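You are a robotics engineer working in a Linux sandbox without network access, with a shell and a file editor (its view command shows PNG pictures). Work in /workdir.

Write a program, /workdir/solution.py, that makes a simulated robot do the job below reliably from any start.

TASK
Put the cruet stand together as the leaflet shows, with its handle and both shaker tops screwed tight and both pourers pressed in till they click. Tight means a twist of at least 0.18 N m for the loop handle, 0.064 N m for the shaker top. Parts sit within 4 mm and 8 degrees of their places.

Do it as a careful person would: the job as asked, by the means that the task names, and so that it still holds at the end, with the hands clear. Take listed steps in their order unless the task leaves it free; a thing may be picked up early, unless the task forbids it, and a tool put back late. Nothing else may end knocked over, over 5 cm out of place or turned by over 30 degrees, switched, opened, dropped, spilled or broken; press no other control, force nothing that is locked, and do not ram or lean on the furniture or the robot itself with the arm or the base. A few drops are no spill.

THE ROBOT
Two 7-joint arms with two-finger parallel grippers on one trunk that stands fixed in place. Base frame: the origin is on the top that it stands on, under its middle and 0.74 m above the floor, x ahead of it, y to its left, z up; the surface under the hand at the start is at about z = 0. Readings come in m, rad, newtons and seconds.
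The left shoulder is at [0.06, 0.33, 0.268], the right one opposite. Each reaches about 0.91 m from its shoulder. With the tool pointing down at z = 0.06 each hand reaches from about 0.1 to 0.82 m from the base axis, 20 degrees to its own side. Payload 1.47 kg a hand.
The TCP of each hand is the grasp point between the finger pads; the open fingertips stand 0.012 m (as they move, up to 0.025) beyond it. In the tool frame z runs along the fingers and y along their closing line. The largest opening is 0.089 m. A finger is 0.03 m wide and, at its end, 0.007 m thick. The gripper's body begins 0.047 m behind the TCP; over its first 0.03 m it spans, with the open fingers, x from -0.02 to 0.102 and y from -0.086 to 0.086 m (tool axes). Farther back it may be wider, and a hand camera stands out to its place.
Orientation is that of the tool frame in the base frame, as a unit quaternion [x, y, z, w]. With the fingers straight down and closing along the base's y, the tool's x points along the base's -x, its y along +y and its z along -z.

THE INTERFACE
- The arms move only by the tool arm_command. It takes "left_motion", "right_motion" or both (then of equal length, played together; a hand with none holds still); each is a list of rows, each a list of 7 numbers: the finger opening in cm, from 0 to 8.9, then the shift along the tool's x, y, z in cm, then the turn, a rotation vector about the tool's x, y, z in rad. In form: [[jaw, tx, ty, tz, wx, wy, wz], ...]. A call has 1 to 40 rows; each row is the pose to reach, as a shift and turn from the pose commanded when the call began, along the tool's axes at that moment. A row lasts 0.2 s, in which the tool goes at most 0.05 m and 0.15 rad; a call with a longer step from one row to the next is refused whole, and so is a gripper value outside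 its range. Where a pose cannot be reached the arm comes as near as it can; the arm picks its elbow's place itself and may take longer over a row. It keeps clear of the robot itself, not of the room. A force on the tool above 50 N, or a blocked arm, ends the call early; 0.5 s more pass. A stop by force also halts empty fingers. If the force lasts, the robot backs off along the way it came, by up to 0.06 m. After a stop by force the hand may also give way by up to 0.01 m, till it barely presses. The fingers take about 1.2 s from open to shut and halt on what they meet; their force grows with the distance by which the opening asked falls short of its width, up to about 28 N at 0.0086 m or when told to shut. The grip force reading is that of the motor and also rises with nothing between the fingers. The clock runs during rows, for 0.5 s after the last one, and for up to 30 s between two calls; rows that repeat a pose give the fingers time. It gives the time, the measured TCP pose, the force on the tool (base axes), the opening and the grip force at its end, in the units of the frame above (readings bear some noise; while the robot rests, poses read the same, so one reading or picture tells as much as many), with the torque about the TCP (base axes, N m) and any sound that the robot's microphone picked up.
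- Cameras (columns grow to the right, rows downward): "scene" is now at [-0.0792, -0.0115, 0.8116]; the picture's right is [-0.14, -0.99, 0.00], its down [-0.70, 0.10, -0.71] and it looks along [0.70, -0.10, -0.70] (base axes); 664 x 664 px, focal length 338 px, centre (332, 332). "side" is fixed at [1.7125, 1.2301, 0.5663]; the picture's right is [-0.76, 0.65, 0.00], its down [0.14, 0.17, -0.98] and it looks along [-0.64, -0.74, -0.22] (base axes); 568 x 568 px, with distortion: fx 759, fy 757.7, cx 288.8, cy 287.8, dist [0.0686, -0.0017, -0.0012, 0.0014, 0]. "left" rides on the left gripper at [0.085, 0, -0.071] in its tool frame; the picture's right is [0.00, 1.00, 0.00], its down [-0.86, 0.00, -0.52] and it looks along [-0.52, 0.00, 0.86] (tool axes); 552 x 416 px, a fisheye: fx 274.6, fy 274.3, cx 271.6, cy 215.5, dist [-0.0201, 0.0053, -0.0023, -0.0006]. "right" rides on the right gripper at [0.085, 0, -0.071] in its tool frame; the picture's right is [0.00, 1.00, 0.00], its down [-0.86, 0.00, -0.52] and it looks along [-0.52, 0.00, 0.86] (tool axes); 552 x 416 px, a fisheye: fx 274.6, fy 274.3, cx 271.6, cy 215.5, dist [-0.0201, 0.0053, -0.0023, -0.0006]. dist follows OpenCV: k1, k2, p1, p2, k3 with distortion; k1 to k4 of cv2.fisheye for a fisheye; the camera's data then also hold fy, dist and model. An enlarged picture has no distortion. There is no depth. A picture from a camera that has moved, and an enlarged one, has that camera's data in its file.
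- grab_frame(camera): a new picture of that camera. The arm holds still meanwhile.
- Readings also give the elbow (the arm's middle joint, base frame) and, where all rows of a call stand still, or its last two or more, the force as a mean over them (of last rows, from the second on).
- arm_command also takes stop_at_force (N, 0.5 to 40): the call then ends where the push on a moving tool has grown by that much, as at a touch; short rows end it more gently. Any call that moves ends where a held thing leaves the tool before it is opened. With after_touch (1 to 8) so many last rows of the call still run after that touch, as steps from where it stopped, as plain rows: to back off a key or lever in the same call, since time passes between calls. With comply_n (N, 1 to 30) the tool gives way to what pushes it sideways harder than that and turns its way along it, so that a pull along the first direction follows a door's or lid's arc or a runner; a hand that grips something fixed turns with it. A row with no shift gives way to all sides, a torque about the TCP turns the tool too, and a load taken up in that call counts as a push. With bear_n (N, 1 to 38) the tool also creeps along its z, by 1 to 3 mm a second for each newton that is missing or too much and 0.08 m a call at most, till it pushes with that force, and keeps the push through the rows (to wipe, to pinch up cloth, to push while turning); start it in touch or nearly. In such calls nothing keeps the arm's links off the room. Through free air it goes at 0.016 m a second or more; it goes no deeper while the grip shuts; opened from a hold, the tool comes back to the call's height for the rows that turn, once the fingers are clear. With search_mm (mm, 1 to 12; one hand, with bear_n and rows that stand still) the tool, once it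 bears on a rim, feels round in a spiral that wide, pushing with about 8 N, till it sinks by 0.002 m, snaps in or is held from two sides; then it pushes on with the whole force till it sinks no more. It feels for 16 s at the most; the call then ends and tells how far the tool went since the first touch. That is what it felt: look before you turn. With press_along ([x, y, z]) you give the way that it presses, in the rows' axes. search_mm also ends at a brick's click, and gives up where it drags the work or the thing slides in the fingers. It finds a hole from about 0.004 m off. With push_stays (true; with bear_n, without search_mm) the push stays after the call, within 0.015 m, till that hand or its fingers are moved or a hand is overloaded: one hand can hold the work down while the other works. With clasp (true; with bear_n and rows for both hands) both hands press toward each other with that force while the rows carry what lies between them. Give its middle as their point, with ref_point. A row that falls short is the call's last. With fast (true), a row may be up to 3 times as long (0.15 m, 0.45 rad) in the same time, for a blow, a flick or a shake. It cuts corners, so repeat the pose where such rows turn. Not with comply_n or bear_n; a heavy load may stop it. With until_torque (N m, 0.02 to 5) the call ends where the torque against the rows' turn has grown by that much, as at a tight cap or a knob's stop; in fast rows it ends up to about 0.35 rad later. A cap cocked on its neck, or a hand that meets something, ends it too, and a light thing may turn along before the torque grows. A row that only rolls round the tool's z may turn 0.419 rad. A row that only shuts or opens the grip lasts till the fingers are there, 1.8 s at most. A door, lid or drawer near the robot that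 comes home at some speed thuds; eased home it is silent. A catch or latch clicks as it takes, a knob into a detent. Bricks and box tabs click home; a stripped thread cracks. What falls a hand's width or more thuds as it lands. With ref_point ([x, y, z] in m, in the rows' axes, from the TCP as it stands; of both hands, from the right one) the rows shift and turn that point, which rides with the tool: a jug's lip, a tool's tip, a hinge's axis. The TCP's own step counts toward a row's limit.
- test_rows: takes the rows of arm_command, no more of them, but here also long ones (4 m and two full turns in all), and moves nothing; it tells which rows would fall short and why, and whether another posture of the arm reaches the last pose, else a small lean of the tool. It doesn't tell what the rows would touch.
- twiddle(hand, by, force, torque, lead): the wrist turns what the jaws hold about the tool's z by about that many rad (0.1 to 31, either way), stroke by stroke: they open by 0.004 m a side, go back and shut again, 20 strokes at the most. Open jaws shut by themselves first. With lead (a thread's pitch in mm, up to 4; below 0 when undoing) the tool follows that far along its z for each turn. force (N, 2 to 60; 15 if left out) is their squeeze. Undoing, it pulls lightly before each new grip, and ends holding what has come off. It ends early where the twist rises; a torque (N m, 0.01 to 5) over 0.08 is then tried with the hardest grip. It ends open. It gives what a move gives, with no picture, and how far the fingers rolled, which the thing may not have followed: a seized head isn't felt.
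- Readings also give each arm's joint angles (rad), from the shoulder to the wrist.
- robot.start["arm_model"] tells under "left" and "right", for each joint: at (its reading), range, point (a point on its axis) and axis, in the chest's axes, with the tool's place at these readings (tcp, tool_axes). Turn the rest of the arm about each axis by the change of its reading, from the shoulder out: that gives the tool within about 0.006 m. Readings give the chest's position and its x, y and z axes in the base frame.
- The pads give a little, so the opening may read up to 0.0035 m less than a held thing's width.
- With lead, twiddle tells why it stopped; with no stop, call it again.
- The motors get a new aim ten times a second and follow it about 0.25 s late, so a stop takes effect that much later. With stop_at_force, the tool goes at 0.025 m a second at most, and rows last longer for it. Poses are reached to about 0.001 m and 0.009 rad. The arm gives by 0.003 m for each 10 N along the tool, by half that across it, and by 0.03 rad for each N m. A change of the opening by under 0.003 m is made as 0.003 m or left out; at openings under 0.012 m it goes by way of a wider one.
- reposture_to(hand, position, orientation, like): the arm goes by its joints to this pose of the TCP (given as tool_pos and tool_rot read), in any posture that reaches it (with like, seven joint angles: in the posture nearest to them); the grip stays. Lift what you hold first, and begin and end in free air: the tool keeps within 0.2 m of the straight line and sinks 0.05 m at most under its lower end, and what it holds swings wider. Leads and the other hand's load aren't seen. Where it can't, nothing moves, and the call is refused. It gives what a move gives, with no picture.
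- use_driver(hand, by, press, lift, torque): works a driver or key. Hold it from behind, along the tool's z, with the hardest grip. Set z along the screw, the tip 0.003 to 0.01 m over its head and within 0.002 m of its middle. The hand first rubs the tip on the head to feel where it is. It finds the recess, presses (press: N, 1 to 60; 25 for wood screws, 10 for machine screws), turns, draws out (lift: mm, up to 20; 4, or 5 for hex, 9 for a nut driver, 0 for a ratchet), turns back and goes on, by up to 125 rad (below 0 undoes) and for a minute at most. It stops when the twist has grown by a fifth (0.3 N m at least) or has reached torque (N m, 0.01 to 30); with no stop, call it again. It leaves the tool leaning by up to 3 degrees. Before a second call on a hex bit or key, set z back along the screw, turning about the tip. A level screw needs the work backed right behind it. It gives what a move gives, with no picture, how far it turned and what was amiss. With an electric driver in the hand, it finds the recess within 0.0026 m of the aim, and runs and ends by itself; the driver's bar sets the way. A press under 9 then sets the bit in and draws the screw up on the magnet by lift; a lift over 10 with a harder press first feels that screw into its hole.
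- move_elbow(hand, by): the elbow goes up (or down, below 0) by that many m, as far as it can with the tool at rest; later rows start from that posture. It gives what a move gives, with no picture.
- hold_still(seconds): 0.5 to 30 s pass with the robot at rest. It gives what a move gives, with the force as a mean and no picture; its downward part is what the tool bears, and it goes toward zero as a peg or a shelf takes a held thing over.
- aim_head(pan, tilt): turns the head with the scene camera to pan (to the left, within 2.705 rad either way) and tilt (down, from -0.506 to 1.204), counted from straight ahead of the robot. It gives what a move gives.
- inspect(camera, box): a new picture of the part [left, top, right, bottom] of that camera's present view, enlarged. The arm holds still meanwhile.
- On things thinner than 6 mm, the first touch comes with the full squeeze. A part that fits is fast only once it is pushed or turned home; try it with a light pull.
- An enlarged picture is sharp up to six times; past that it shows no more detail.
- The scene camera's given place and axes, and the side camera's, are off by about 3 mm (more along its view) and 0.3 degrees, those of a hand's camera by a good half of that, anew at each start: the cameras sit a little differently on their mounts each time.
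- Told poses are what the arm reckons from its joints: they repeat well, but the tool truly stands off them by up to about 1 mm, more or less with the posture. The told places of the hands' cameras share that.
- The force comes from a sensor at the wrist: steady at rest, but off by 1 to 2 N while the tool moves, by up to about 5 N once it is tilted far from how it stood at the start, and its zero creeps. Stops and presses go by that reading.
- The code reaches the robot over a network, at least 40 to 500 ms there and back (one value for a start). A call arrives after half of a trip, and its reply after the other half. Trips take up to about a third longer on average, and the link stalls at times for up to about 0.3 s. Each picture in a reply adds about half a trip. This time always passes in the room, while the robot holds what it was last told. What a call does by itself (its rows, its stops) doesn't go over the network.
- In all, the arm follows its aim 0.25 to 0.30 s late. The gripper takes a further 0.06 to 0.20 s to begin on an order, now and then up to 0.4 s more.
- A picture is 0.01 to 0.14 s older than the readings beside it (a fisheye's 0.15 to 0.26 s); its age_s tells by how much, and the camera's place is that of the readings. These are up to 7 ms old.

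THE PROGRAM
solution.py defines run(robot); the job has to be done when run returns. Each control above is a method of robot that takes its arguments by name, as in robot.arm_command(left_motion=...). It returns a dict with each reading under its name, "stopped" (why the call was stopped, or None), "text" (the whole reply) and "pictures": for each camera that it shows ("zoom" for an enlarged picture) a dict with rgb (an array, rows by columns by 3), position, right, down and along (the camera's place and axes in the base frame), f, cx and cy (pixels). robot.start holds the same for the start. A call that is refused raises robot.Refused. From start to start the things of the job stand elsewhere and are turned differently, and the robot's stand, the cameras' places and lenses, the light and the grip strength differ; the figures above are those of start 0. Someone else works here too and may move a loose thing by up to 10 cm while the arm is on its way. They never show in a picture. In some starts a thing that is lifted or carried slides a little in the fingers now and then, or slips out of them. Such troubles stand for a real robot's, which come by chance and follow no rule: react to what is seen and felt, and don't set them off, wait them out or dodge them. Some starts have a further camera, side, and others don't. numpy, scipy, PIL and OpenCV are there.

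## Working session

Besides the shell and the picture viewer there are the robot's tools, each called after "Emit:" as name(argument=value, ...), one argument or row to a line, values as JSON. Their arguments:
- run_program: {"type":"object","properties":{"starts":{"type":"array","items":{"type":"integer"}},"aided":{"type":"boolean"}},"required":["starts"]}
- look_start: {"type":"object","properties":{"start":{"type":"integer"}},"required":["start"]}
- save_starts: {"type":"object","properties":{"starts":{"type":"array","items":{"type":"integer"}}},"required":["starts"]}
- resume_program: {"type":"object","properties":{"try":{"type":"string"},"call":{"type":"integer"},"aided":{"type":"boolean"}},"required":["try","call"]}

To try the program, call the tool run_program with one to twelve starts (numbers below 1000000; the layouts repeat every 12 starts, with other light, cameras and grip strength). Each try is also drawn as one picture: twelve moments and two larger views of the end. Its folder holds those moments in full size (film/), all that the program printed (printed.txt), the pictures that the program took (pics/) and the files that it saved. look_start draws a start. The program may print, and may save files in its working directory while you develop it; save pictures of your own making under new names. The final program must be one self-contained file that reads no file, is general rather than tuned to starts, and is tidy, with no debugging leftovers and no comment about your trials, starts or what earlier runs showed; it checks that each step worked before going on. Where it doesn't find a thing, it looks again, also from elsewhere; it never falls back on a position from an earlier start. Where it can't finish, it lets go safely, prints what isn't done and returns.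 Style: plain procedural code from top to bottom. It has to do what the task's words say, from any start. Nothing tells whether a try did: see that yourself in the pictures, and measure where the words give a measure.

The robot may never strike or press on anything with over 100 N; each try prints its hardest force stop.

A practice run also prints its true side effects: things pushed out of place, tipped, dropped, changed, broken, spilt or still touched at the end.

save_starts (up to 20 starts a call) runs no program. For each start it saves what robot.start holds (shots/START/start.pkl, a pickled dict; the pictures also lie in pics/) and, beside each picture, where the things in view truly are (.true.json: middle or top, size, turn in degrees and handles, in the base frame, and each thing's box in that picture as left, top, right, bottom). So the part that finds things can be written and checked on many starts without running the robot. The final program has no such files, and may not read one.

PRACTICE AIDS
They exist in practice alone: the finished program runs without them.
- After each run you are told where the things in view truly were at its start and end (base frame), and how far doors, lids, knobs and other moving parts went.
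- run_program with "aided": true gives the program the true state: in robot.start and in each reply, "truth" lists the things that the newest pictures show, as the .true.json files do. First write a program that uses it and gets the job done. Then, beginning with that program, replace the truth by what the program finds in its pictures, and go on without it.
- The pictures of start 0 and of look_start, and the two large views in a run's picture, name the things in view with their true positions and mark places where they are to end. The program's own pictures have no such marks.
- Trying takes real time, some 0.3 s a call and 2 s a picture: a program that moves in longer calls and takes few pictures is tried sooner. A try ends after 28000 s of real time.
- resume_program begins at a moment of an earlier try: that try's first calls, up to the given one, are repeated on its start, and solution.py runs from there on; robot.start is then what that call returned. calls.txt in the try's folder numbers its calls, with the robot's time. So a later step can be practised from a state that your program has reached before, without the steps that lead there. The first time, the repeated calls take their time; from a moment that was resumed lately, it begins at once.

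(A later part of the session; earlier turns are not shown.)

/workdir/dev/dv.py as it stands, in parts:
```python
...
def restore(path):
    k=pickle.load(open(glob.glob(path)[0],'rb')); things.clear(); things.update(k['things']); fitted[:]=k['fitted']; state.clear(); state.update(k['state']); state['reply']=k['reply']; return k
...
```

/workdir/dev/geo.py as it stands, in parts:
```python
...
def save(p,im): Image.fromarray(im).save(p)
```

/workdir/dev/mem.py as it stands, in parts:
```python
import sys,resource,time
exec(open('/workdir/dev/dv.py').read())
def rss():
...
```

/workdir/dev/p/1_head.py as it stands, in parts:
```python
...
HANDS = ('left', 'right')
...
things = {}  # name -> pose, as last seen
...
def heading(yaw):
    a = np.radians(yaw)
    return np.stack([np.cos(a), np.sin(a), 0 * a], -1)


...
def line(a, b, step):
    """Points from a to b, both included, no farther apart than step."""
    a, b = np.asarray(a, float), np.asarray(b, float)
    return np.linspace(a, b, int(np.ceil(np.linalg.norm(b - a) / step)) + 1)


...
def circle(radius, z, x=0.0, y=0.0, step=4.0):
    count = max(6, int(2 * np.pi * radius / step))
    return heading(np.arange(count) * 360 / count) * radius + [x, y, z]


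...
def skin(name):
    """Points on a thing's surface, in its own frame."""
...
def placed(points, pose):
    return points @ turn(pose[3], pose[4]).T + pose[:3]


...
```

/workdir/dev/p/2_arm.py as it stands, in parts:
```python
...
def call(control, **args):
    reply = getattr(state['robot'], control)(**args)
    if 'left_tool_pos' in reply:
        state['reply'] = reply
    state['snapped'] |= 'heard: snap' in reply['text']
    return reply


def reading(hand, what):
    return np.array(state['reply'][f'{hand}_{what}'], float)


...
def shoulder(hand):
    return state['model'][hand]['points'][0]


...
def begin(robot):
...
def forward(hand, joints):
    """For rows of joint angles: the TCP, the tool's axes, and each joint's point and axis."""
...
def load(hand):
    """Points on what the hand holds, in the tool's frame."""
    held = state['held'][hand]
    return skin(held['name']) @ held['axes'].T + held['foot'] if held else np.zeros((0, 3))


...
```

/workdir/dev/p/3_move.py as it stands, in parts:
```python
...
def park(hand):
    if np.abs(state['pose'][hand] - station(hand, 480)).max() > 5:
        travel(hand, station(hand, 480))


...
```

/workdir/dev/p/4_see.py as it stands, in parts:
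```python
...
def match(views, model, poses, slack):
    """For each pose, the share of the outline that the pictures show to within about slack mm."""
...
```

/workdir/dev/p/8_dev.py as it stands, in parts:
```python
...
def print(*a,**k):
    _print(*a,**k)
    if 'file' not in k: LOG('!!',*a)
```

Emit:
run_program(
  starts=[11,4],
  aided=true,
)

```text
start 11: the program ran to its end; ended at 568 s after 421 calls; force stops 0; side effects: none; picture: runs/035_start11/film.png
truly, at the start (base frame, m): cruet stand dish middle [0.524, -0.066, 0.044], turned 64.0 degrees; ring carrier middle [0.431, -0.323, 0.038], turned 92.0 degrees; oil cruet middle [0.583, -0.263, 0.059], turned 92.0 degrees; vinegar cruet middle [0.397, 0.255, 0.059], turned 90.0 degrees; salt shaker middle [0.497, 0.255, 0.035], turned 90.0 degrees; pepper shaker middle [0.586, -0.343, 0.035], turned 92.0 degrees; toothpick holder middle [0.587, 0.25, 0.038], turned 90.0 degrees; loop handle middle [0.528, -0.42, 0.052], turned 92.0 degrees; pourer middle [0.514, 0.468, 0.014], turned 93.0 degrees; pourer middle [0.441, 0.425, 0.016], turned -75.0 degrees; shaker top middle [0.478, 0.334, 0.013], turned 153.0 degrees; shaker top middle [0.401, 0.365, 0.013], turned -43.0 degrees; cruet leaflet middle [0.164, 0.015, 0.133], turned 88.0 degrees; right cruet tray middle [0.497, 0.325, 0.008], turned 90.0 degrees
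truly, at the end (base frame, m): cruet stand dish middle [0.524, -0.066, 0.044], turned 64.0 degrees; ring carrier middle [0.431, -0.323, 0.038], turned 92.0 degrees; oil cruet middle [0.583, -0.263, 0.059], turned 92.0 degrees; vinegar cruet middle [0.397, 0.255, 0.059], turned 90.0 degrees; salt shaker middle [0.497, 0.255, 0.035], turned 90.0 degrees; pepper shaker middle [0.586, -0.343, 0.035], turned 92.0 degrees; toothpick holder middle [0.587, 0.25, 0.038], turned 90.0 degrees; loop handle middle [0.528, -0.42, 0.052], turned 92.0 degrees; pourer middle [0.514, 0.468, 0.014], turned 93.0 degrees; pourer middle [0.441, 0.425, 0.016], turned -75.0 degrees; shaker top middle [0.478, 0.334, 0.013], turned 153.0 degrees; shaker top middle [0.401, 0.365, 0.013], turned -43.0 degrees
leaflet [162.   16.5   0.   -1.8   0. ]
left 20 0.95 [-0.346  0.949 -0.014  0.548  0.019  0.599 -0.007] the left upper arm leant on something, up to 10 N [6.4]
left 20 0.55 [-0.339  0.553 -0.019  0.894  0.019  0.606 -0.009] the left upper arm leant on something, up to 10 N [10.4]
left 10 0.95 [-0.168  0.948 -0.017  0.55   0.017  0.597 -0.009] the left upper arm leant on something, up to 7 N [-2.5]
left 0 1.05 [0.    1.038 0.    0.564 0.002 0.588 0.   ] the left upper arm leant on something, up to 5 N [-11.1]
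left -15 1.0 [ 0.255  0.998  0.021  0.548 -0.017  0.6    0.005] the left upper arm leant on something, up to 24 N [-12.6]
left -15 0.6 [ 0.25   0.604  0.023  0.841 -0.019  0.609  0.01 ] the left upper arm leant on something, up to 8 N [6.3]
left -30 1.05 [ 0.517  1.065  0.023  0.504 -0.016  0.623  0.   ] the left upper arm leant on something, up to 30 N [-17.1]
left -30 0.65 [ 0.513  0.661  0.021  0.773 -0.023  0.62   0.014] the left upper arm leant on something, up to 29 N [11.9]
refused left -60 0.8500000000000002 [[ 480. -397.  494.]] it found no way there; nothing moved
right -20 1.1 [-0.342  1.079 -0.019  0.574  0.017  0.585 -0.003] the right upper arm leant on something, up to 7 N [40.9]
right -10 0.95 [-0.175  0.942  0.     0.559  0.002  0.597  0.002] the right upper arm leant on something, up to 10 N [31.1]
right -10 0.55 [-0.171  0.552 -0.005  0.897 -0.002  0.602  0.003] the right upper arm leant on something, up to 6 N [34.1]
right 0 0.95 [ 0.     0.935  0.     0.569 -0.005  0.588  0.005] the right upper arm leant on something, up to 9 N [22.6]
right 0 0.55 [ 0.     0.555  0.     0.892 -0.007  0.602  0.005] the right upper arm leant on something, up to 7 N [30.]
right 15 1.1 [ 0.257  1.105  0.017  0.538 -0.017  0.604  0.007] the right upper arm leant on something, up to 12 N [10.2]
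right 15 0.7 [ 0.255  0.712  0.017  0.728 -0.021  0.614  0.01 ] the right upper arm leant on something, up to 8 N [22.7]
right 30 1.0 [ 0.515  1.     0.024  0.543 -0.028  0.606  0.005] the right upper arm leant on something, up to 19 N [6.2]
right 30 0.6 [ 0.506  0.606  0.031  0.838 -0.03   0.609  0.009] the right upper arm leant on something, up to 19 N [30.4]
right 45 1.05 [ 0.775  1.066  0.035  0.511 -0.042  0.62   0.012] the right upper arm leant on something, up to 26 N [-2.1]
right 45 0.65 [ 0.764  0.656  0.044  0.789 -0.047  0.607  0.021] the right upper arm leant on something, up to 15 N [35.6]

start 4: the program ran to its end; ended at 498 s after 340 calls; force stops 0; side effects: none; picture: runs/035_start4/film.png
truly, at the start (base frame, m): cruet stand dish middle [0.627, -0.084, 0.044], turned -78.0 degrees; ring carrier middle [0.467, -0.416, 0.038], turned 93.0 degrees; oil cruet middle [0.619, -0.353, 0.059], turned 93.0 degrees; vinegar cruet middle [0.447, 0.105, 0.059], turned 90.0 degrees; salt shaker middle [0.547, 0.105, 0.035], turned 90.0 degrees; pepper shaker middle [0.623, -0.433, 0.035], turned 93.0 degrees; toothpick holder middle [0.637, 0.1, 0.038], turned 90.0 degrees; loop handle middle [0.566, -0.511, 0.052], turned 93.0 degrees; pourer middle [0.485, 0.283, 0.016], turned -39.0 degrees; pourer middle [0.657, 0.176, 0.016], turned 58.0 degrees; shaker top middle [0.591, 0.345, 0.009], turned -152.0 degrees; shaker top middle [0.556, 0.157, 0.013], turned -49.0 degrees; cruet leaflet middle [0.219, -0.264, 0.133], turned 91.0 degrees; right cruet tray middle [0.547, 0.175, 0.008], turned 90.0 degrees
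truly, at the end (base frame, m): cruet stand dish middle [0.627, -0.084, 0.044], turned -78.0 degrees; ring carrier middle [0.467, -0.416, 0.038], turned 93.0 degrees; oil cruet middle [0.619, -0.353, 0.059], turned 93.0 degrees; vinegar cruet middle [0.447, 0.105, 0.059], turned 90.0 degrees; salt shaker middle [0.547, 0.105, 0.035], turned 90.0 degrees; pepper shaker middle [0.623, -0.433, 0.035], turned 93.0 degrees; toothpick holder middle [0.637, 0.1, 0.038], turned 90.0 degrees; loop handle middle [0.566, -0.511, 0.052], turned 93.0 degrees; pourer middle [0.485, 0.283, 0.016], turned -39.0 degrees; pourer middle [0.657, 0.176, 0.016], turned 58.0 degrees; shaker top middle [0.591, 0.345, 0.009], turned -152.0 degrees; shaker top middle [0.556, 0.157, 0.013], turned -49.0 degrees
leaflet [ 212.5 -267.5    0.     1.4    0. ]
refused left -60 0.9 [[ 483. -403.  481.]] it found no way there; nothing moved
right -20 0.9 [-0.344  0.892 -0.016  0.562  0.021  0.593 -0.012] the right upper arm leant on something, up to 5 N [-12.]
right -20 0.5 [-0.337  0.499 -0.019  0.953  0.019  0.597 -0.014] the right upper arm leant on something, up to 4 N [8.6]
right -30 0.8 [-0.515  0.799 -0.023  0.648  0.021  0.602 -0.007] the right upper arm leant on something, up to 12 N [-11.2]
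right -30 0.4 [-0.501  0.4   -0.03   1.054  0.017  0.597 -0.005] the right upper arm leant on something, up to 9 N [8.8]
right -45 0.6 [-0.763  0.602 -0.045  0.846  0.045  0.604 -0.021] the right upper arm leant on something, up to 8 N [-5.2]
right -10 0.95 [-0.173  0.932 -0.003  0.583  0.     0.581  0.005] the right upper arm leant on something, up to 14 N [-9.5]
right -10 0.55 [-0.171  0.55  -0.005  0.904  0.     0.593  0.003] the right upper arm leant on something, up to 11 N [11.8]
right 0 1.0 [ 0.     1.005  0.002  0.529 -0.007  0.607  0.005] the right upper arm leant on something, up to 27 N [-12.]
right 0 0.6 [ 0.     0.602  0.002  0.843 -0.007  0.609  0.009] the right upper arm leant on something, up to 26 N [15.8]
right 15 1.1 [ 0.258  1.11   0.017  0.52  -0.026  0.618  0.012] the right upper arm leant on something, up to 21 N [-19.1]
right 15 0.7 [ 0.253  0.703  0.021  0.742 -0.026  0.609  0.014] the right upper arm leant on something, up to 18 N [12.2]
```

```bash
cd /workdir; ls runs/035_start11/film runs/035_start11/pics | head -40; python3 - <<'EOF'
from PIL import Image
import glob
fs=sorted(glob.glob('/workdir/runs/035_start11/film/*.png'))+sorted(glob.glob('/workdir/runs/035_start11/film/*.jpg'))
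print([(f.split('/')[-1],Image.open(f).size) for f in fs])
EOF
```

```text
runs/035_start11/film:
00_0s.png
01_24s.png
02_59s.png
03_80s.png
04_103s.png
05_145s.png
06_182s.png
07_251s.png
08_311s.png
09_385s.png
10_530s.png
11_568s.png

runs/035_start11/pics:
000_left.json
000_left.png
000_right.json
000_right.png
000_scene.json
000_scene.png
000_side.json
000_side.png
002_zoom.json
002_zoom.png
[('00_0s.png', (640, 400)), ('01_24s.png', (640, 400)), ('02_59s.png', (640, 400)), ('03_80s.png', (640, 400)), ('04_103s.png', (640, 400)), ('05_145s.png', (640, 400)), ('06_182s.png', (640, 400)), ('07_251s.png', (640, 400)), ('08_311s.png', (640, 400)), ('09_385s.png', (640, 400)), ('10_530s.png', (640, 400)), ('11_568s.png', (640, 400))]
```

View /workdir/runs/035_start11/film.png

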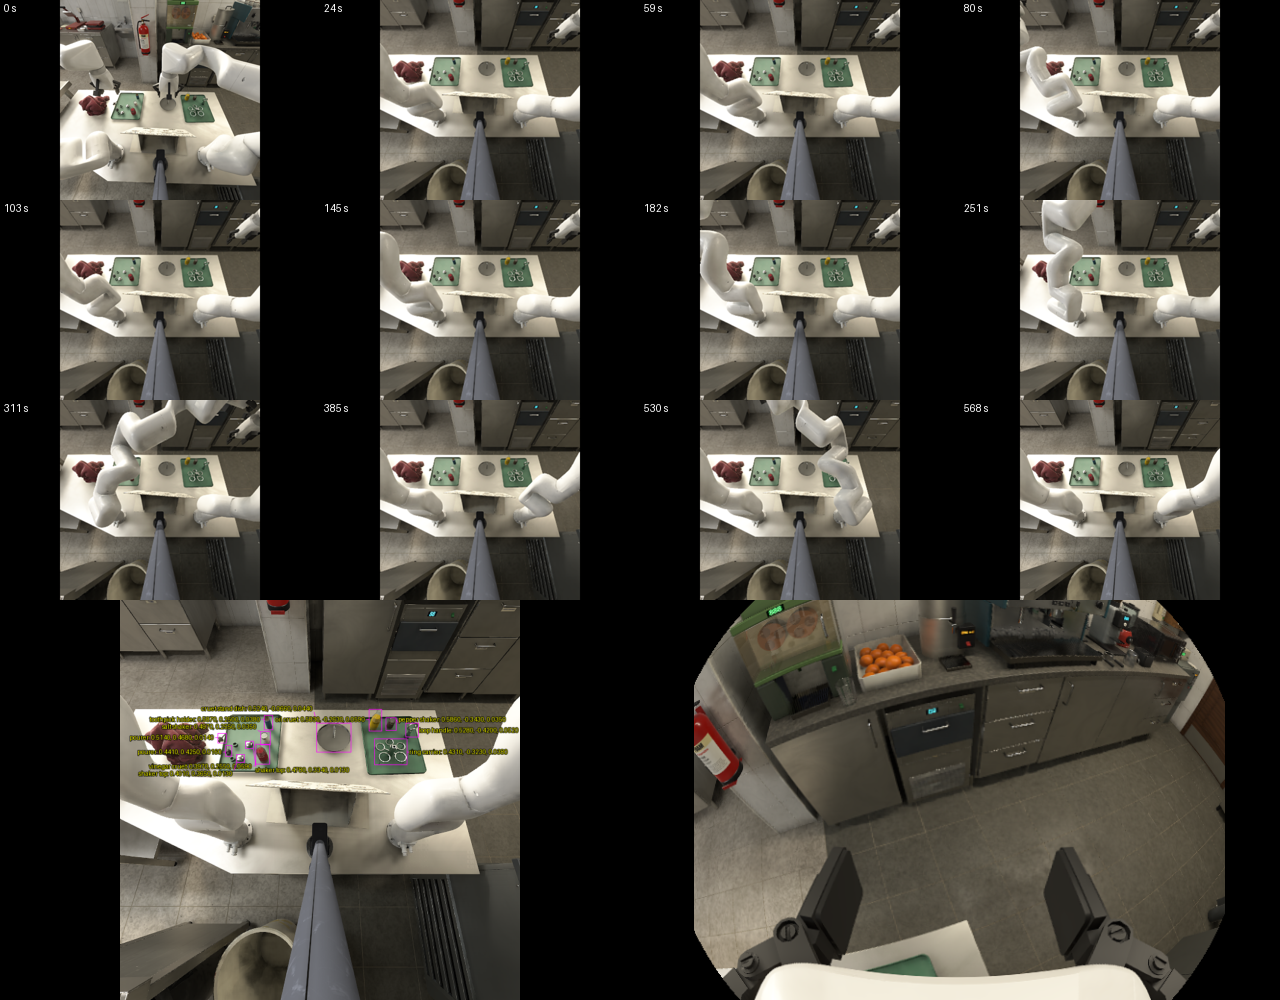

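```bash
cd /workdir; python3 - <<'EOF'
from PIL import Image
import glob,numpy as np
fs=sorted(glob.glob('/workdir/runs/035_start11/film/*.png'))
ims=[np.array(Image.open(fs[i]).convert('RGB').crop((120,0,520,300)).resize((640,480),Image.LANCZOS)) for i in (3,7,9,10)]
Image.fromarray(np.vstack([np.hstack(ims[:2]),np.hstack(ims[2:])])).save('/tmp/m.png')
EOF
```

```text
(no output)
```

View /tmp/m.png

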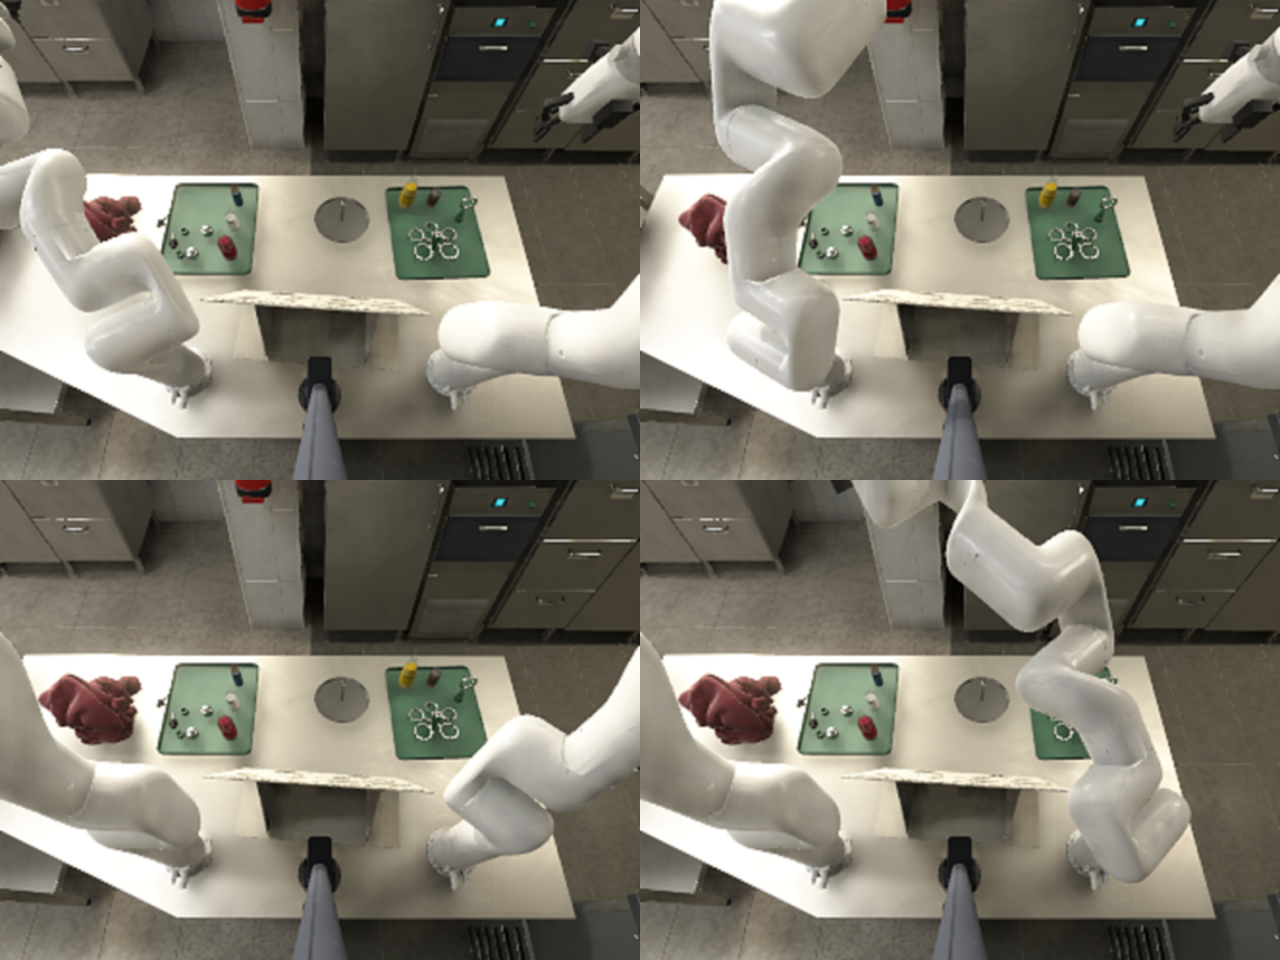

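```bash
cd /workdir; cat > dev/armfit.py <<'EOF'
exec(open('/workdir/dev/dv.py').read())
k=restore('runs/034_start11/k066.pkl')
D=[]
for s,true in ((11,(164,15,-2)),(4,(219,-264,1))):
    leaf,data=pickle.load(open(f'runs/035_start{s}/arm.pkl','rb'))
    prev=0
    for hand,q,F in data:
        if not(prev and F): D.append((s,hand,q,F,np.array([true[0],true[1],0,true[2],0.]),leaf))
        prev=F
def link(hand,q,P):
    side=1 if hand=='left' else -1
    f=-side*q[0]; d=P-shoulder(hand)
    fw=d@[np.cos(f),np.sin(f),0]; inw=side*(d@[np.sin(f),-np.cos(f),0]); up=d[:,2]
    return np.stack([fw*np.sin(q[1])+up*np.cos(q[1]),inw,fw*np.cos(q[1])-up*np.sin(q[1])],1)
top=line((-53,-210,265),(-53,210,265),2)
if __name__=='__main__':
    for s,hand,q,F,true,leaf in D:
        if F:
            L=link(hand,q,placed(top,true)); c=L[-1] if hand=='left' else L[0]
            at=[L[np.argmin(abs(L[:,1]-b))].round().tolist() for b in (0,50,100,130,160)]
            print(s,hand,round(-np.degrees(q[0])),q[1],F,'corner',c.round(),at)
    im=np.full((900,1300,3),255,np.uint8)
    for s,hand,q,F,true,leaf in sorted(D,key=lambda d:d[3]):
        L=link(hand,q,placed(top,true))
        for j,(b0,b1) in enumerate(((20,40),(50,70),(80,95),(100,115),(120,135),(140,160))):
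            for p in L[(L[:,1]>b0)&(L[:,1]<b1)]:
                if abs(p[0]-60)<105 and abs(p[2]-40)<105: cv2.circle(im,(int(j%3*430+90+2*p[0]),int(j//3*440+300-2*p[2])),2,((255,0,0) if s==11 else (255,0,255)) if F else (150,150,150),-1)
            cv2.putText(im,f'b {b0}-{b1}',(j%3*430+10,j//3*440+20),0,0.6,(0,0,0)); cv2.drawMarker(im,(j%3*430+90,j//3*440+300),(0,0,255)); cv2.drawMarker(im,(j%3*430+290,j//3*440+300),(0,0,255))
    Image.fromarray(im).save('/tmp/m.png')
EOF
python3 dev/armfit.py
```

```text
11 left 20 0.949 10 corner [ 14. 117.  14.] [[14.0, 117.0, 14.0], [14.0, 117.0, 14.0], [14.0, 117.0, 14.0], [10.0, 130.0, 11.0], [0.0, 160.0, 4.0]]
11 left 10 0.948 7 corner [ 31. 112.  26.] [[31.0, 112.0, 26.0], [31.0, 112.0, 26.0], [31.0, 112.0, 26.0], [28.0, 129.0, 24.0], [23.0, 161.0, 20.0]]
11 left 0 1.038 5 corner [ 49. 103.  32.] [[49.0, 103.0, 32.0], [49.0, 103.0, 32.0], [49.0, 103.0, 32.0], [48.0, 129.0, 32.0], [47.0, 159.0, 31.0]]
11 left -15 0.998 24 corner [68. 85. 47.] [[68.0, 85.0, 47.0], [68.0, 85.0, 47.0], [71.0, 101.0, 49.0], [76.0, 130.0, 53.0], [82.0, 159.0, 56.0]]
11 left -30 1.065 30 corner [87. 61. 52.] [[87.0, 61.0, 52.0], [87.0, 61.0, 52.0], [105.0, 100.0, 62.0], [119.0, 130.0, 70.0], [133.0, 160.0, 77.0]]
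11 right 20 1.079 7 corner [ -6. 144.   0.] [[-6.0, 144.0, 0.0], [-6.0, 144.0, 0.0], [-6.0, 144.0, 0.0], [-6.0, 144.0, 0.0], [-11.0, 161.0, -2.0]]
11 right 10 0.942 10 corner [ 14. 142.  14.] [[14.0, 142.0, 14.0], [14.0, 142.0, 14.0], [14.0, 142.0, 14.0], [14.0, 142.0, 14.0], [12.0, 160.0, 12.0]]
11 right 0 0.935 9 corner [ 33. 137.  28.] [[33.0, 137.0, 28.0], [33.0, 137.0, 28.0], [33.0, 137.0, 28.0], [33.0, 137.0, 28.0], [34.0, 161.0, 29.0]]
11 right -15 1.105 12 corner [ 67. 121.  37.] [[67.0, 121.0, 37.0], [67.0, 121.0, 37.0], [67.0, 121.0, 37.0], [69.0, 129.0, 38.0], [78.0, 160.0, 43.0]]
11 right -30 1.0 19 corner [87. 98. 60.] [[87.0, 98.0, 60.0], [87.0, 98.0, 60.0], [88.0, 99.0, 60.0], [104.0, 130.0, 70.0], [120.0, 161.0, 80.0]]
11 right -44 1.066 26 corner [110.  67.  64.] [[110.0, 67.0, 64.0], [110.0, 67.0, 64.0], [140.0, 100.0, 81.0], [167.0, 129.0, 96.0], [195.0, 160.0, 111.0]]
4 right 20 0.892 5 corner [116. -99.  98.] [[87.0, -0.0, 74.0], [72.0, 50.0, 62.0], [57.0, 101.0, 50.0], [49.0, 131.0, 43.0], [40.0, 161.0, 36.0]]
4 right 30 0.799 12 corner [117. -72. 118.] [[87.0, 0.0, 89.0], [66.0, 50.0, 68.0], [45.0, 100.0, 48.0], [32.0, 129.0, 36.0], [19.0, 160.0, 23.0]]
4 right 44 0.602 8 corner [ 99. -29. 150.] [[83.0, -1.0, 126.0], [54.0, 51.0, 85.0], [26.0, 100.0, 44.0], [10.0, 130.0, 20.0], [-7.0, 160.0, -5.0]]
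4 right 10 0.932 14 corner [ 105. -124.   82.] [[86.0, -0.0, 67.0], [78.0, 51.0, 62.0], [70.0, 100.0, 56.0], [66.0, 129.0, 53.0], [61.0, 161.0, 49.0]]
4 right 0 1.005 27 corner [  91. -145.   61.] [[89.0, -1.0, 60.0], [88.0, 49.0, 60.0], [87.0, 99.0, 59.0], [87.0, 129.0, 59.0], [86.0, 159.0, 59.0]]
4 right -15 1.11 21 corner [  60. -168.   33.] [[98.0, 1.0, 52.0], [108.0, 49.0, 57.0], [119.0, 100.0, 63.0], [126.0, 129.0, 66.0], [133.0, 160.0, 69.0]]
```

View /tmp/m.png

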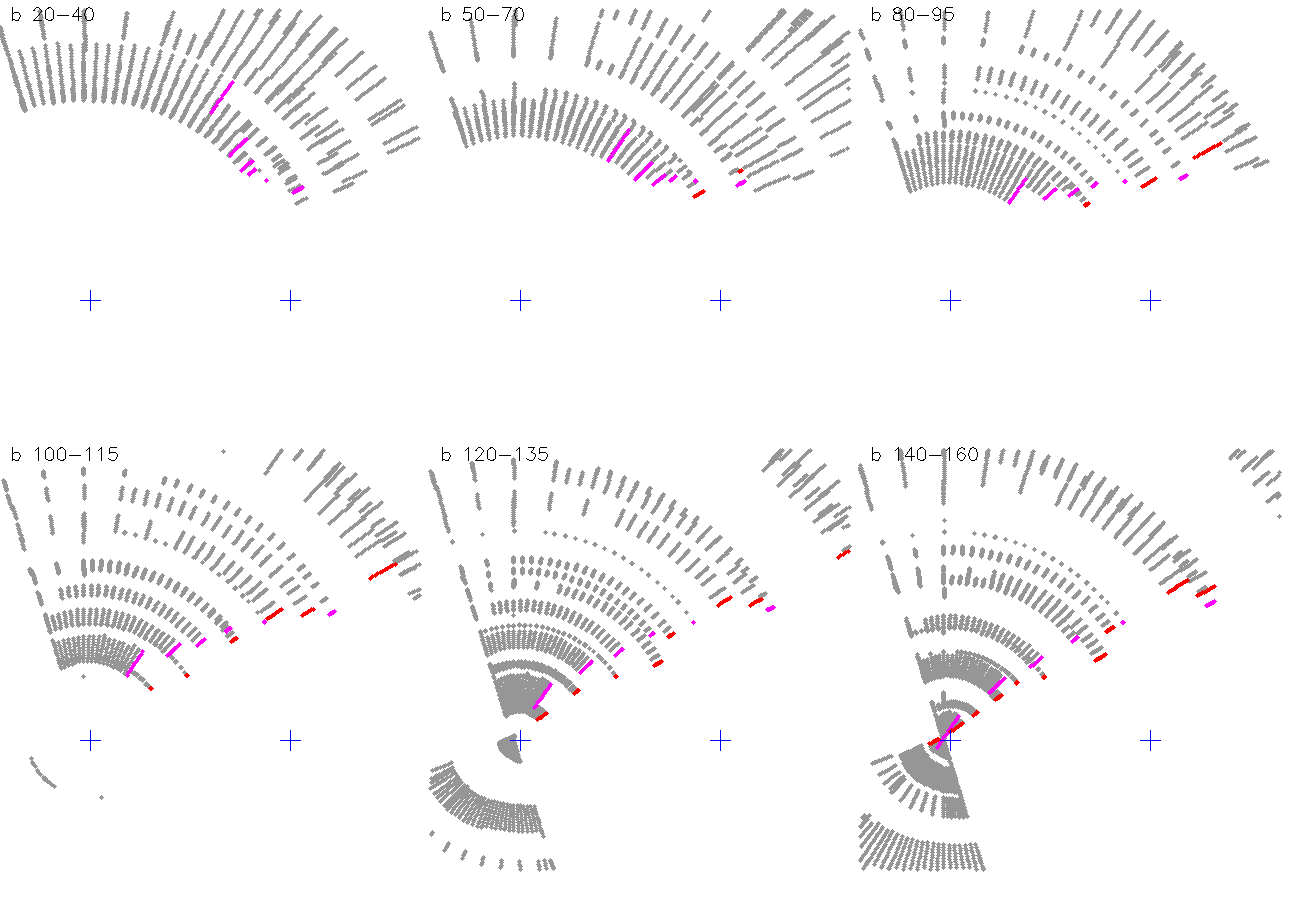

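```bash
cd /workdir; python3 - <<'EOF'
from PIL import Image
import glob,numpy as np
a=Image.open('runs/035_start11/pics/000_side.png').convert('RGB'); b=Image.open('runs/035_start11/pics/002_zoom.png').convert('RGB')
print(a.size,b.size)
Image.fromarray(np.hstack([np.array(a.resize((700,700),Image.LANCZOS)),np.array(b.resize((700,700),Image.LANCZOS))])).save('/tmp/m.png')
EOF
```

```text
(568, 568) (664, 664)
```

View /tmp/m.png

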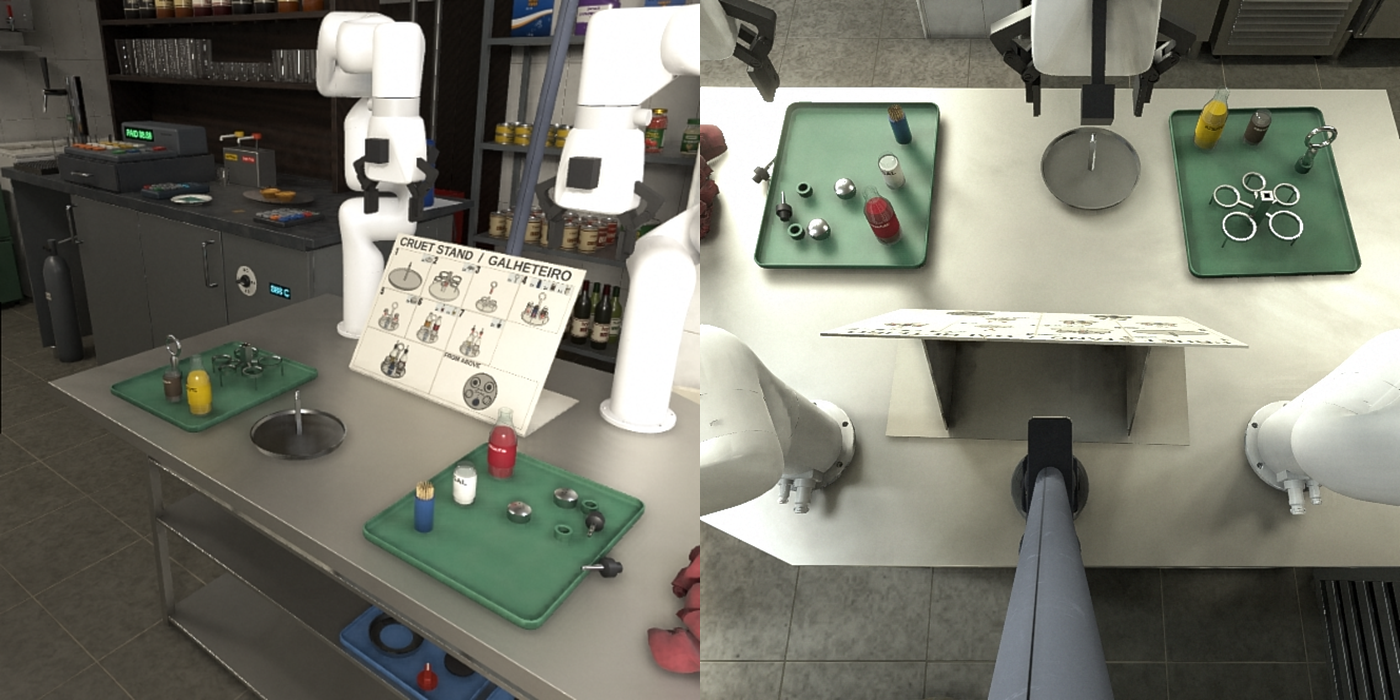

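```bash
cd /workdir; cat > dev/exp_arm2.py <<'EOF'

import re,pickle
from PIL import Image
def run(robot):
    begin(robot)
    call('aim_head', pan=0, tilt=1.2)
    def go(hand,face,j1,j3=None):
        side=1 if hand=='left' else -1
        j=np.array([[-np.radians(face),j1,0,j3 or max(0.55,1.45-j1),0,0.6,0]])
        tcp,tool,_,_=forward(hand,j)
        r=call('reposture_to',hand=hand,position=(tcp[0]/1000).tolist(),orientation=Rotation.from_matrix(tool[0]).as_quat().tolist(),like=j[0].tolist())
        r2=call('hold_still',seconds=0.5)
        ex=lambda r:[l for l in r['text'].split('\n') if not re.match(r'(time|left|right|chest|head|truth)',l)]
        print(hand,face,j1,reading(hand,'joint angles'),ex(r),ex(r2))
    for hand in HANDS: park(hand)
    n=0
    for hand,face,js in (('right',20,(0,0.5,0.9,1.0,1.1,1.15)),('right',10,(0.5,0.85,0.95,1.0)),('left',20,(0,0.5,0.85,0.95,1.0))):
        for j1 in js: go(hand,face,j1)
        for cam,box in (('scene',[380,280,560,460] if hand=='right' else [100,280,280,460]),('side',[250,100,568,418])):
            Image.fromarray(call('inspect',camera=cam,box=box)['pictures']['zoom']['rgb']).resize((600,600)).save(f'c{n}.png'); n+=1
        go(hand,face,0.5)
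EOF
cat dev/p/1_head.py dev/p/2_arm.py dev/p/3_move.py dev/p/4_see.py dev/p/5_find.py dev/exp_arm2.py > solution.py
```

```text
(no output)
```

Emit:
run_program(
  starts=[11],
  aided=true,
)

```text
start 11: the program ran to its end; ended at 66 s after 45 calls; force stops 0; side effects: none; picture: runs/036_start11/film.png
truly, at the start (base frame, m): cruet stand dish middle [0.524, -0.066, 0.044], turned 64.0 degrees; ring carrier middle [0.431, -0.323, 0.038], turned 92.0 degrees; oil cruet middle [0.583, -0.263, 0.059], turned 92.0 degrees; vinegar cruet middle [0.397, 0.255, 0.059], turned 90.0 degrees; salt shaker middle [0.497, 0.255, 0.035], turned 90.0 degrees; pepper shaker middle [0.586, -0.343, 0.035], turned 92.0 degrees; toothpick holder middle [0.587, 0.25, 0.038], turned 90.0 degrees; loop handle middle [0.528, -0.42, 0.052], turned 92.0 degrees; pourer middle [0.514, 0.468, 0.014], turned 93.0 degrees; pourer middle [0.441, 0.425, 0.016], turned -75.0 degrees; shaker top middle [0.478, 0.334, 0.013], turned 153.0 degrees; shaker top middle [0.401, 0.365, 0.013], turned -43.0 degrees; cruet leaflet middle [0.164, 0.015, 0.133], turned 88.0 degrees; right cruet tray middle [0.497, 0.325, 0.008], turned 90.0 degrees
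truly, at the end (base frame, m): cruet stand dish middle [0.524, -0.066, 0.044], turned 64.0 degrees; ring carrier middle [0.431, -0.323, 0.038], turned 92.0 degrees; oil cruet middle [0.583, -0.263, 0.059], turned 92.0 degrees; vinegar cruet middle [0.397, 0.255, 0.059], turned 90.0 degrees; salt shaker middle [0.497, 0.255, 0.035], turned 90.0 degrees; pepper shaker middle [0.586, -0.343, 0.035], turned 92.0 degrees; toothpick holder middle [0.587, 0.25, 0.038], turned 90.0 degrees; loop handle middle [0.528, -0.42, 0.052], turned 92.0 degrees; pourer middle [0.514, 0.468, 0.014], turned 93.0 degrees; pourer middle [0.441, 0.425, 0.016], turned -75.0 degrees; shaker top middle [0.478, 0.334, 0.013], turned 153.0 degrees; shaker top middle [0.401, 0.365, 0.013], turned -43.0 degrees
right 20 0 [-0.175  0.002 -0.175  1.443 -0.002  0.607  0.003] [] []
right 20 0.5 [-0.328  0.504 -0.033  0.941  0.024  0.609 -0.009] [] []
right 20 0.9 [-0.34   0.913 -0.03   0.525  0.03   0.614 -0.005] [] []
right 20 1.0 [-0.34   0.998 -0.028  0.557  0.033  0.593 -0.007] [] []
right 20 1.1 [-0.34   1.101 -0.03   0.55   0.03   0.599 -0.007] [] []
right 20 1.15 [-0.34   1.154 -0.026  0.545  0.031  0.6   -0.007] [] []
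right 20 0.5 [-0.326  0.503 -0.038  0.946  0.028  0.6   -0.012] [] []
right 10 0.5 [-0.178  0.501  0.007  0.949 -0.01   0.599  0.009] [] []
right 10 0.85 [-0.176  0.846  0.005  0.607 -0.009  0.595  0.009] [] []
right 10 0.95 [-0.176  0.963  0.005  0.517 -0.009  0.62   0.007] [] []
right 10 1.0 [-0.176  0.998  0.005  0.548 -0.007  0.6    0.007] [] []
right 10 0.5 [-0.176  0.503  0.003  0.948 -0.005  0.602  0.01 ] [] []
left 20 0 [-0.244  0.    -0.105  1.45  -0.002  0.602 -0.002] [] []
left 20 0.5 [-0.342  0.499 -0.01   0.951  0.009  0.599 -0.005] ['the left upper arm leant on something, up to 10 N'] []
left 20 0.85 [-0.346  0.86  -0.009  0.581  0.012  0.607 -0.005] ['the left upper arm leant on something, up to 5 N'] []
left 20 0.95 [-0.346  0.96  -0.01   0.532  0.012  0.607 -0.005] ['the left upper arm leant on something, up to 15 N'] ['the left upper arm leant on something, up to 5 N']
left 20 1.0 [-0.347  1.012 -0.009  0.525  0.014  0.614 -0.005] ['the left upper arm leant on something, up to 15 N'] ['the left upper arm leant on something, up to 6 N']
left 20 0.5 [-0.339  0.503 -0.017  0.944  0.012  0.604 -0.005] ['the left upper arm leant on something, up to 9 N'] []
```

```bash
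cd /workdir; cat > dev/armchk.py <<'EOF'
import sys,re
exec(open('/workdir/dev/dv.py').read())
def arm_room2(hand, joints):
    _, _, points, axes = forward(hand, joints)
    upper = axes[:, 2] * np.sign(((points[:, 3] - points[:, 1]) * axes[:, 2]).sum(1, keepdims=True))
    facing = heading(np.degrees(joints[:, 0]) * (-1 if hand == 'left' else 1))
    inward = np.cross(facing, [0, 0, 1 if hand == 'left' else -1])
    balls = [points[:, 1] + a * upper + b * inward for a, b in ((0,78),(35,78),(70,78),(105,78),(125,40),(125,0),(170,0),(220,0))]
    balls += list(np.linspace(points[:, 3], points[:, 5], 8))
    return cKDTree(placed(skin('leaflet'), things['leaflet'])).query(np.array(balls))[0].min(0) - 58
for run in sorted(glob.glob('runs/034*')+glob.glob('runs/032*')):
    fs=sorted(glob.glob(run+'/k*.pkl'))
    if not fs: continue
    restore(fs[0]); out=[]
    for l in open(run+'/log.txt'):
        m=re.match(r'#(\d+) \d+ (\S+) ([lr]) (\[.*?\]) F.*? w[\d.]+ (\[.*?\])',l)
        if m:
            hand='left' if m[3]=='l' else 'right'; j=np.array([eval(m[5])]); g=arm_room2(hand,j)[0]
            if g<4: out.append(f"{m[1]}{m[3]}:{m[2].split('<')[-1]}:{g:.0f}")
    print(run,things['leaflet'],' '.join(out))
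EOF
python3 dev/armchk.py
```

```text
runs/032_start0 [223.  -84.5   0.   -1.2   0. ] 
runs/032_start4 [ 212.  -267.     0.     1.6    0. ] 
runs/032_start7 [167.   -4.5   0.    3.6   0. ] 37l:travel:-1 187l:travel:-1 188l:grasp:2 203l:park:2 205r:travel:0 209r:park:0 245r:travel:0 266l:travel:-1 267l:grasp:-0 282l:grasp:2 468l:park:-0 486l:grasp:2 503l:grasp:-1 516l:grasp:-1
runs/034_start1 [169.    4.5   0.   -0.8   0. ] 39l:travel:-4 67r:travel:1 182l:travel:-4 183l:grasp:-2 202r:travel:1 241r:travel:1 260l:travel:-4 261l:grasp:-0 276l:grasp:-4 468l:park:-6 470r:travel:1 489l:grasp:-4 519l:grasp:-7 551l:grasp:-6 558l:put_down:-4 579r:travel:1 598l:travel:-4 599l:grasp:-4 612l:grasp:-7
runs/034_start11 [162.5  16.5   0.   -1.8   0. ] 16l:survey:3 196l:travel:-15 212l:park:3 234l:travel:3 235l:travel:-15 236l:grasp:3 251l:grasp:3 354l:grasp:-10 460l:park:-4 526l:travel:-15 527l:grasp:-4 557l:grasp:3 588l:grasp:-4 622l:deliver:-4 630l:travel:-4 649l:park:3
runs/034_start2 [229.5 -58.5   0.    0.2   0. ] 
runs/034_start5 [226.  -41.5   0.   -4.    0. ] 
runs/034_start6 [169.    3.5   0.   -2.6   0. ] 3r:park:1 39r:travel:-1 72r:travel:-1 90l:travel:0 109r:travel:-1 128l:travel:0 149r:travel:-1 150r:grasp:-1 253l:travel:0 271r:travel:-1 272r:grasp:1 290r:park:-1 387l:grasp:0 388l:grasp:-0 517l:travel:0
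runs/034_start8 [223.  -30.5   0.    9.4   0. ] 
runs/034_start9 [228.5 -38.    0.    8.4   0. ] 
```

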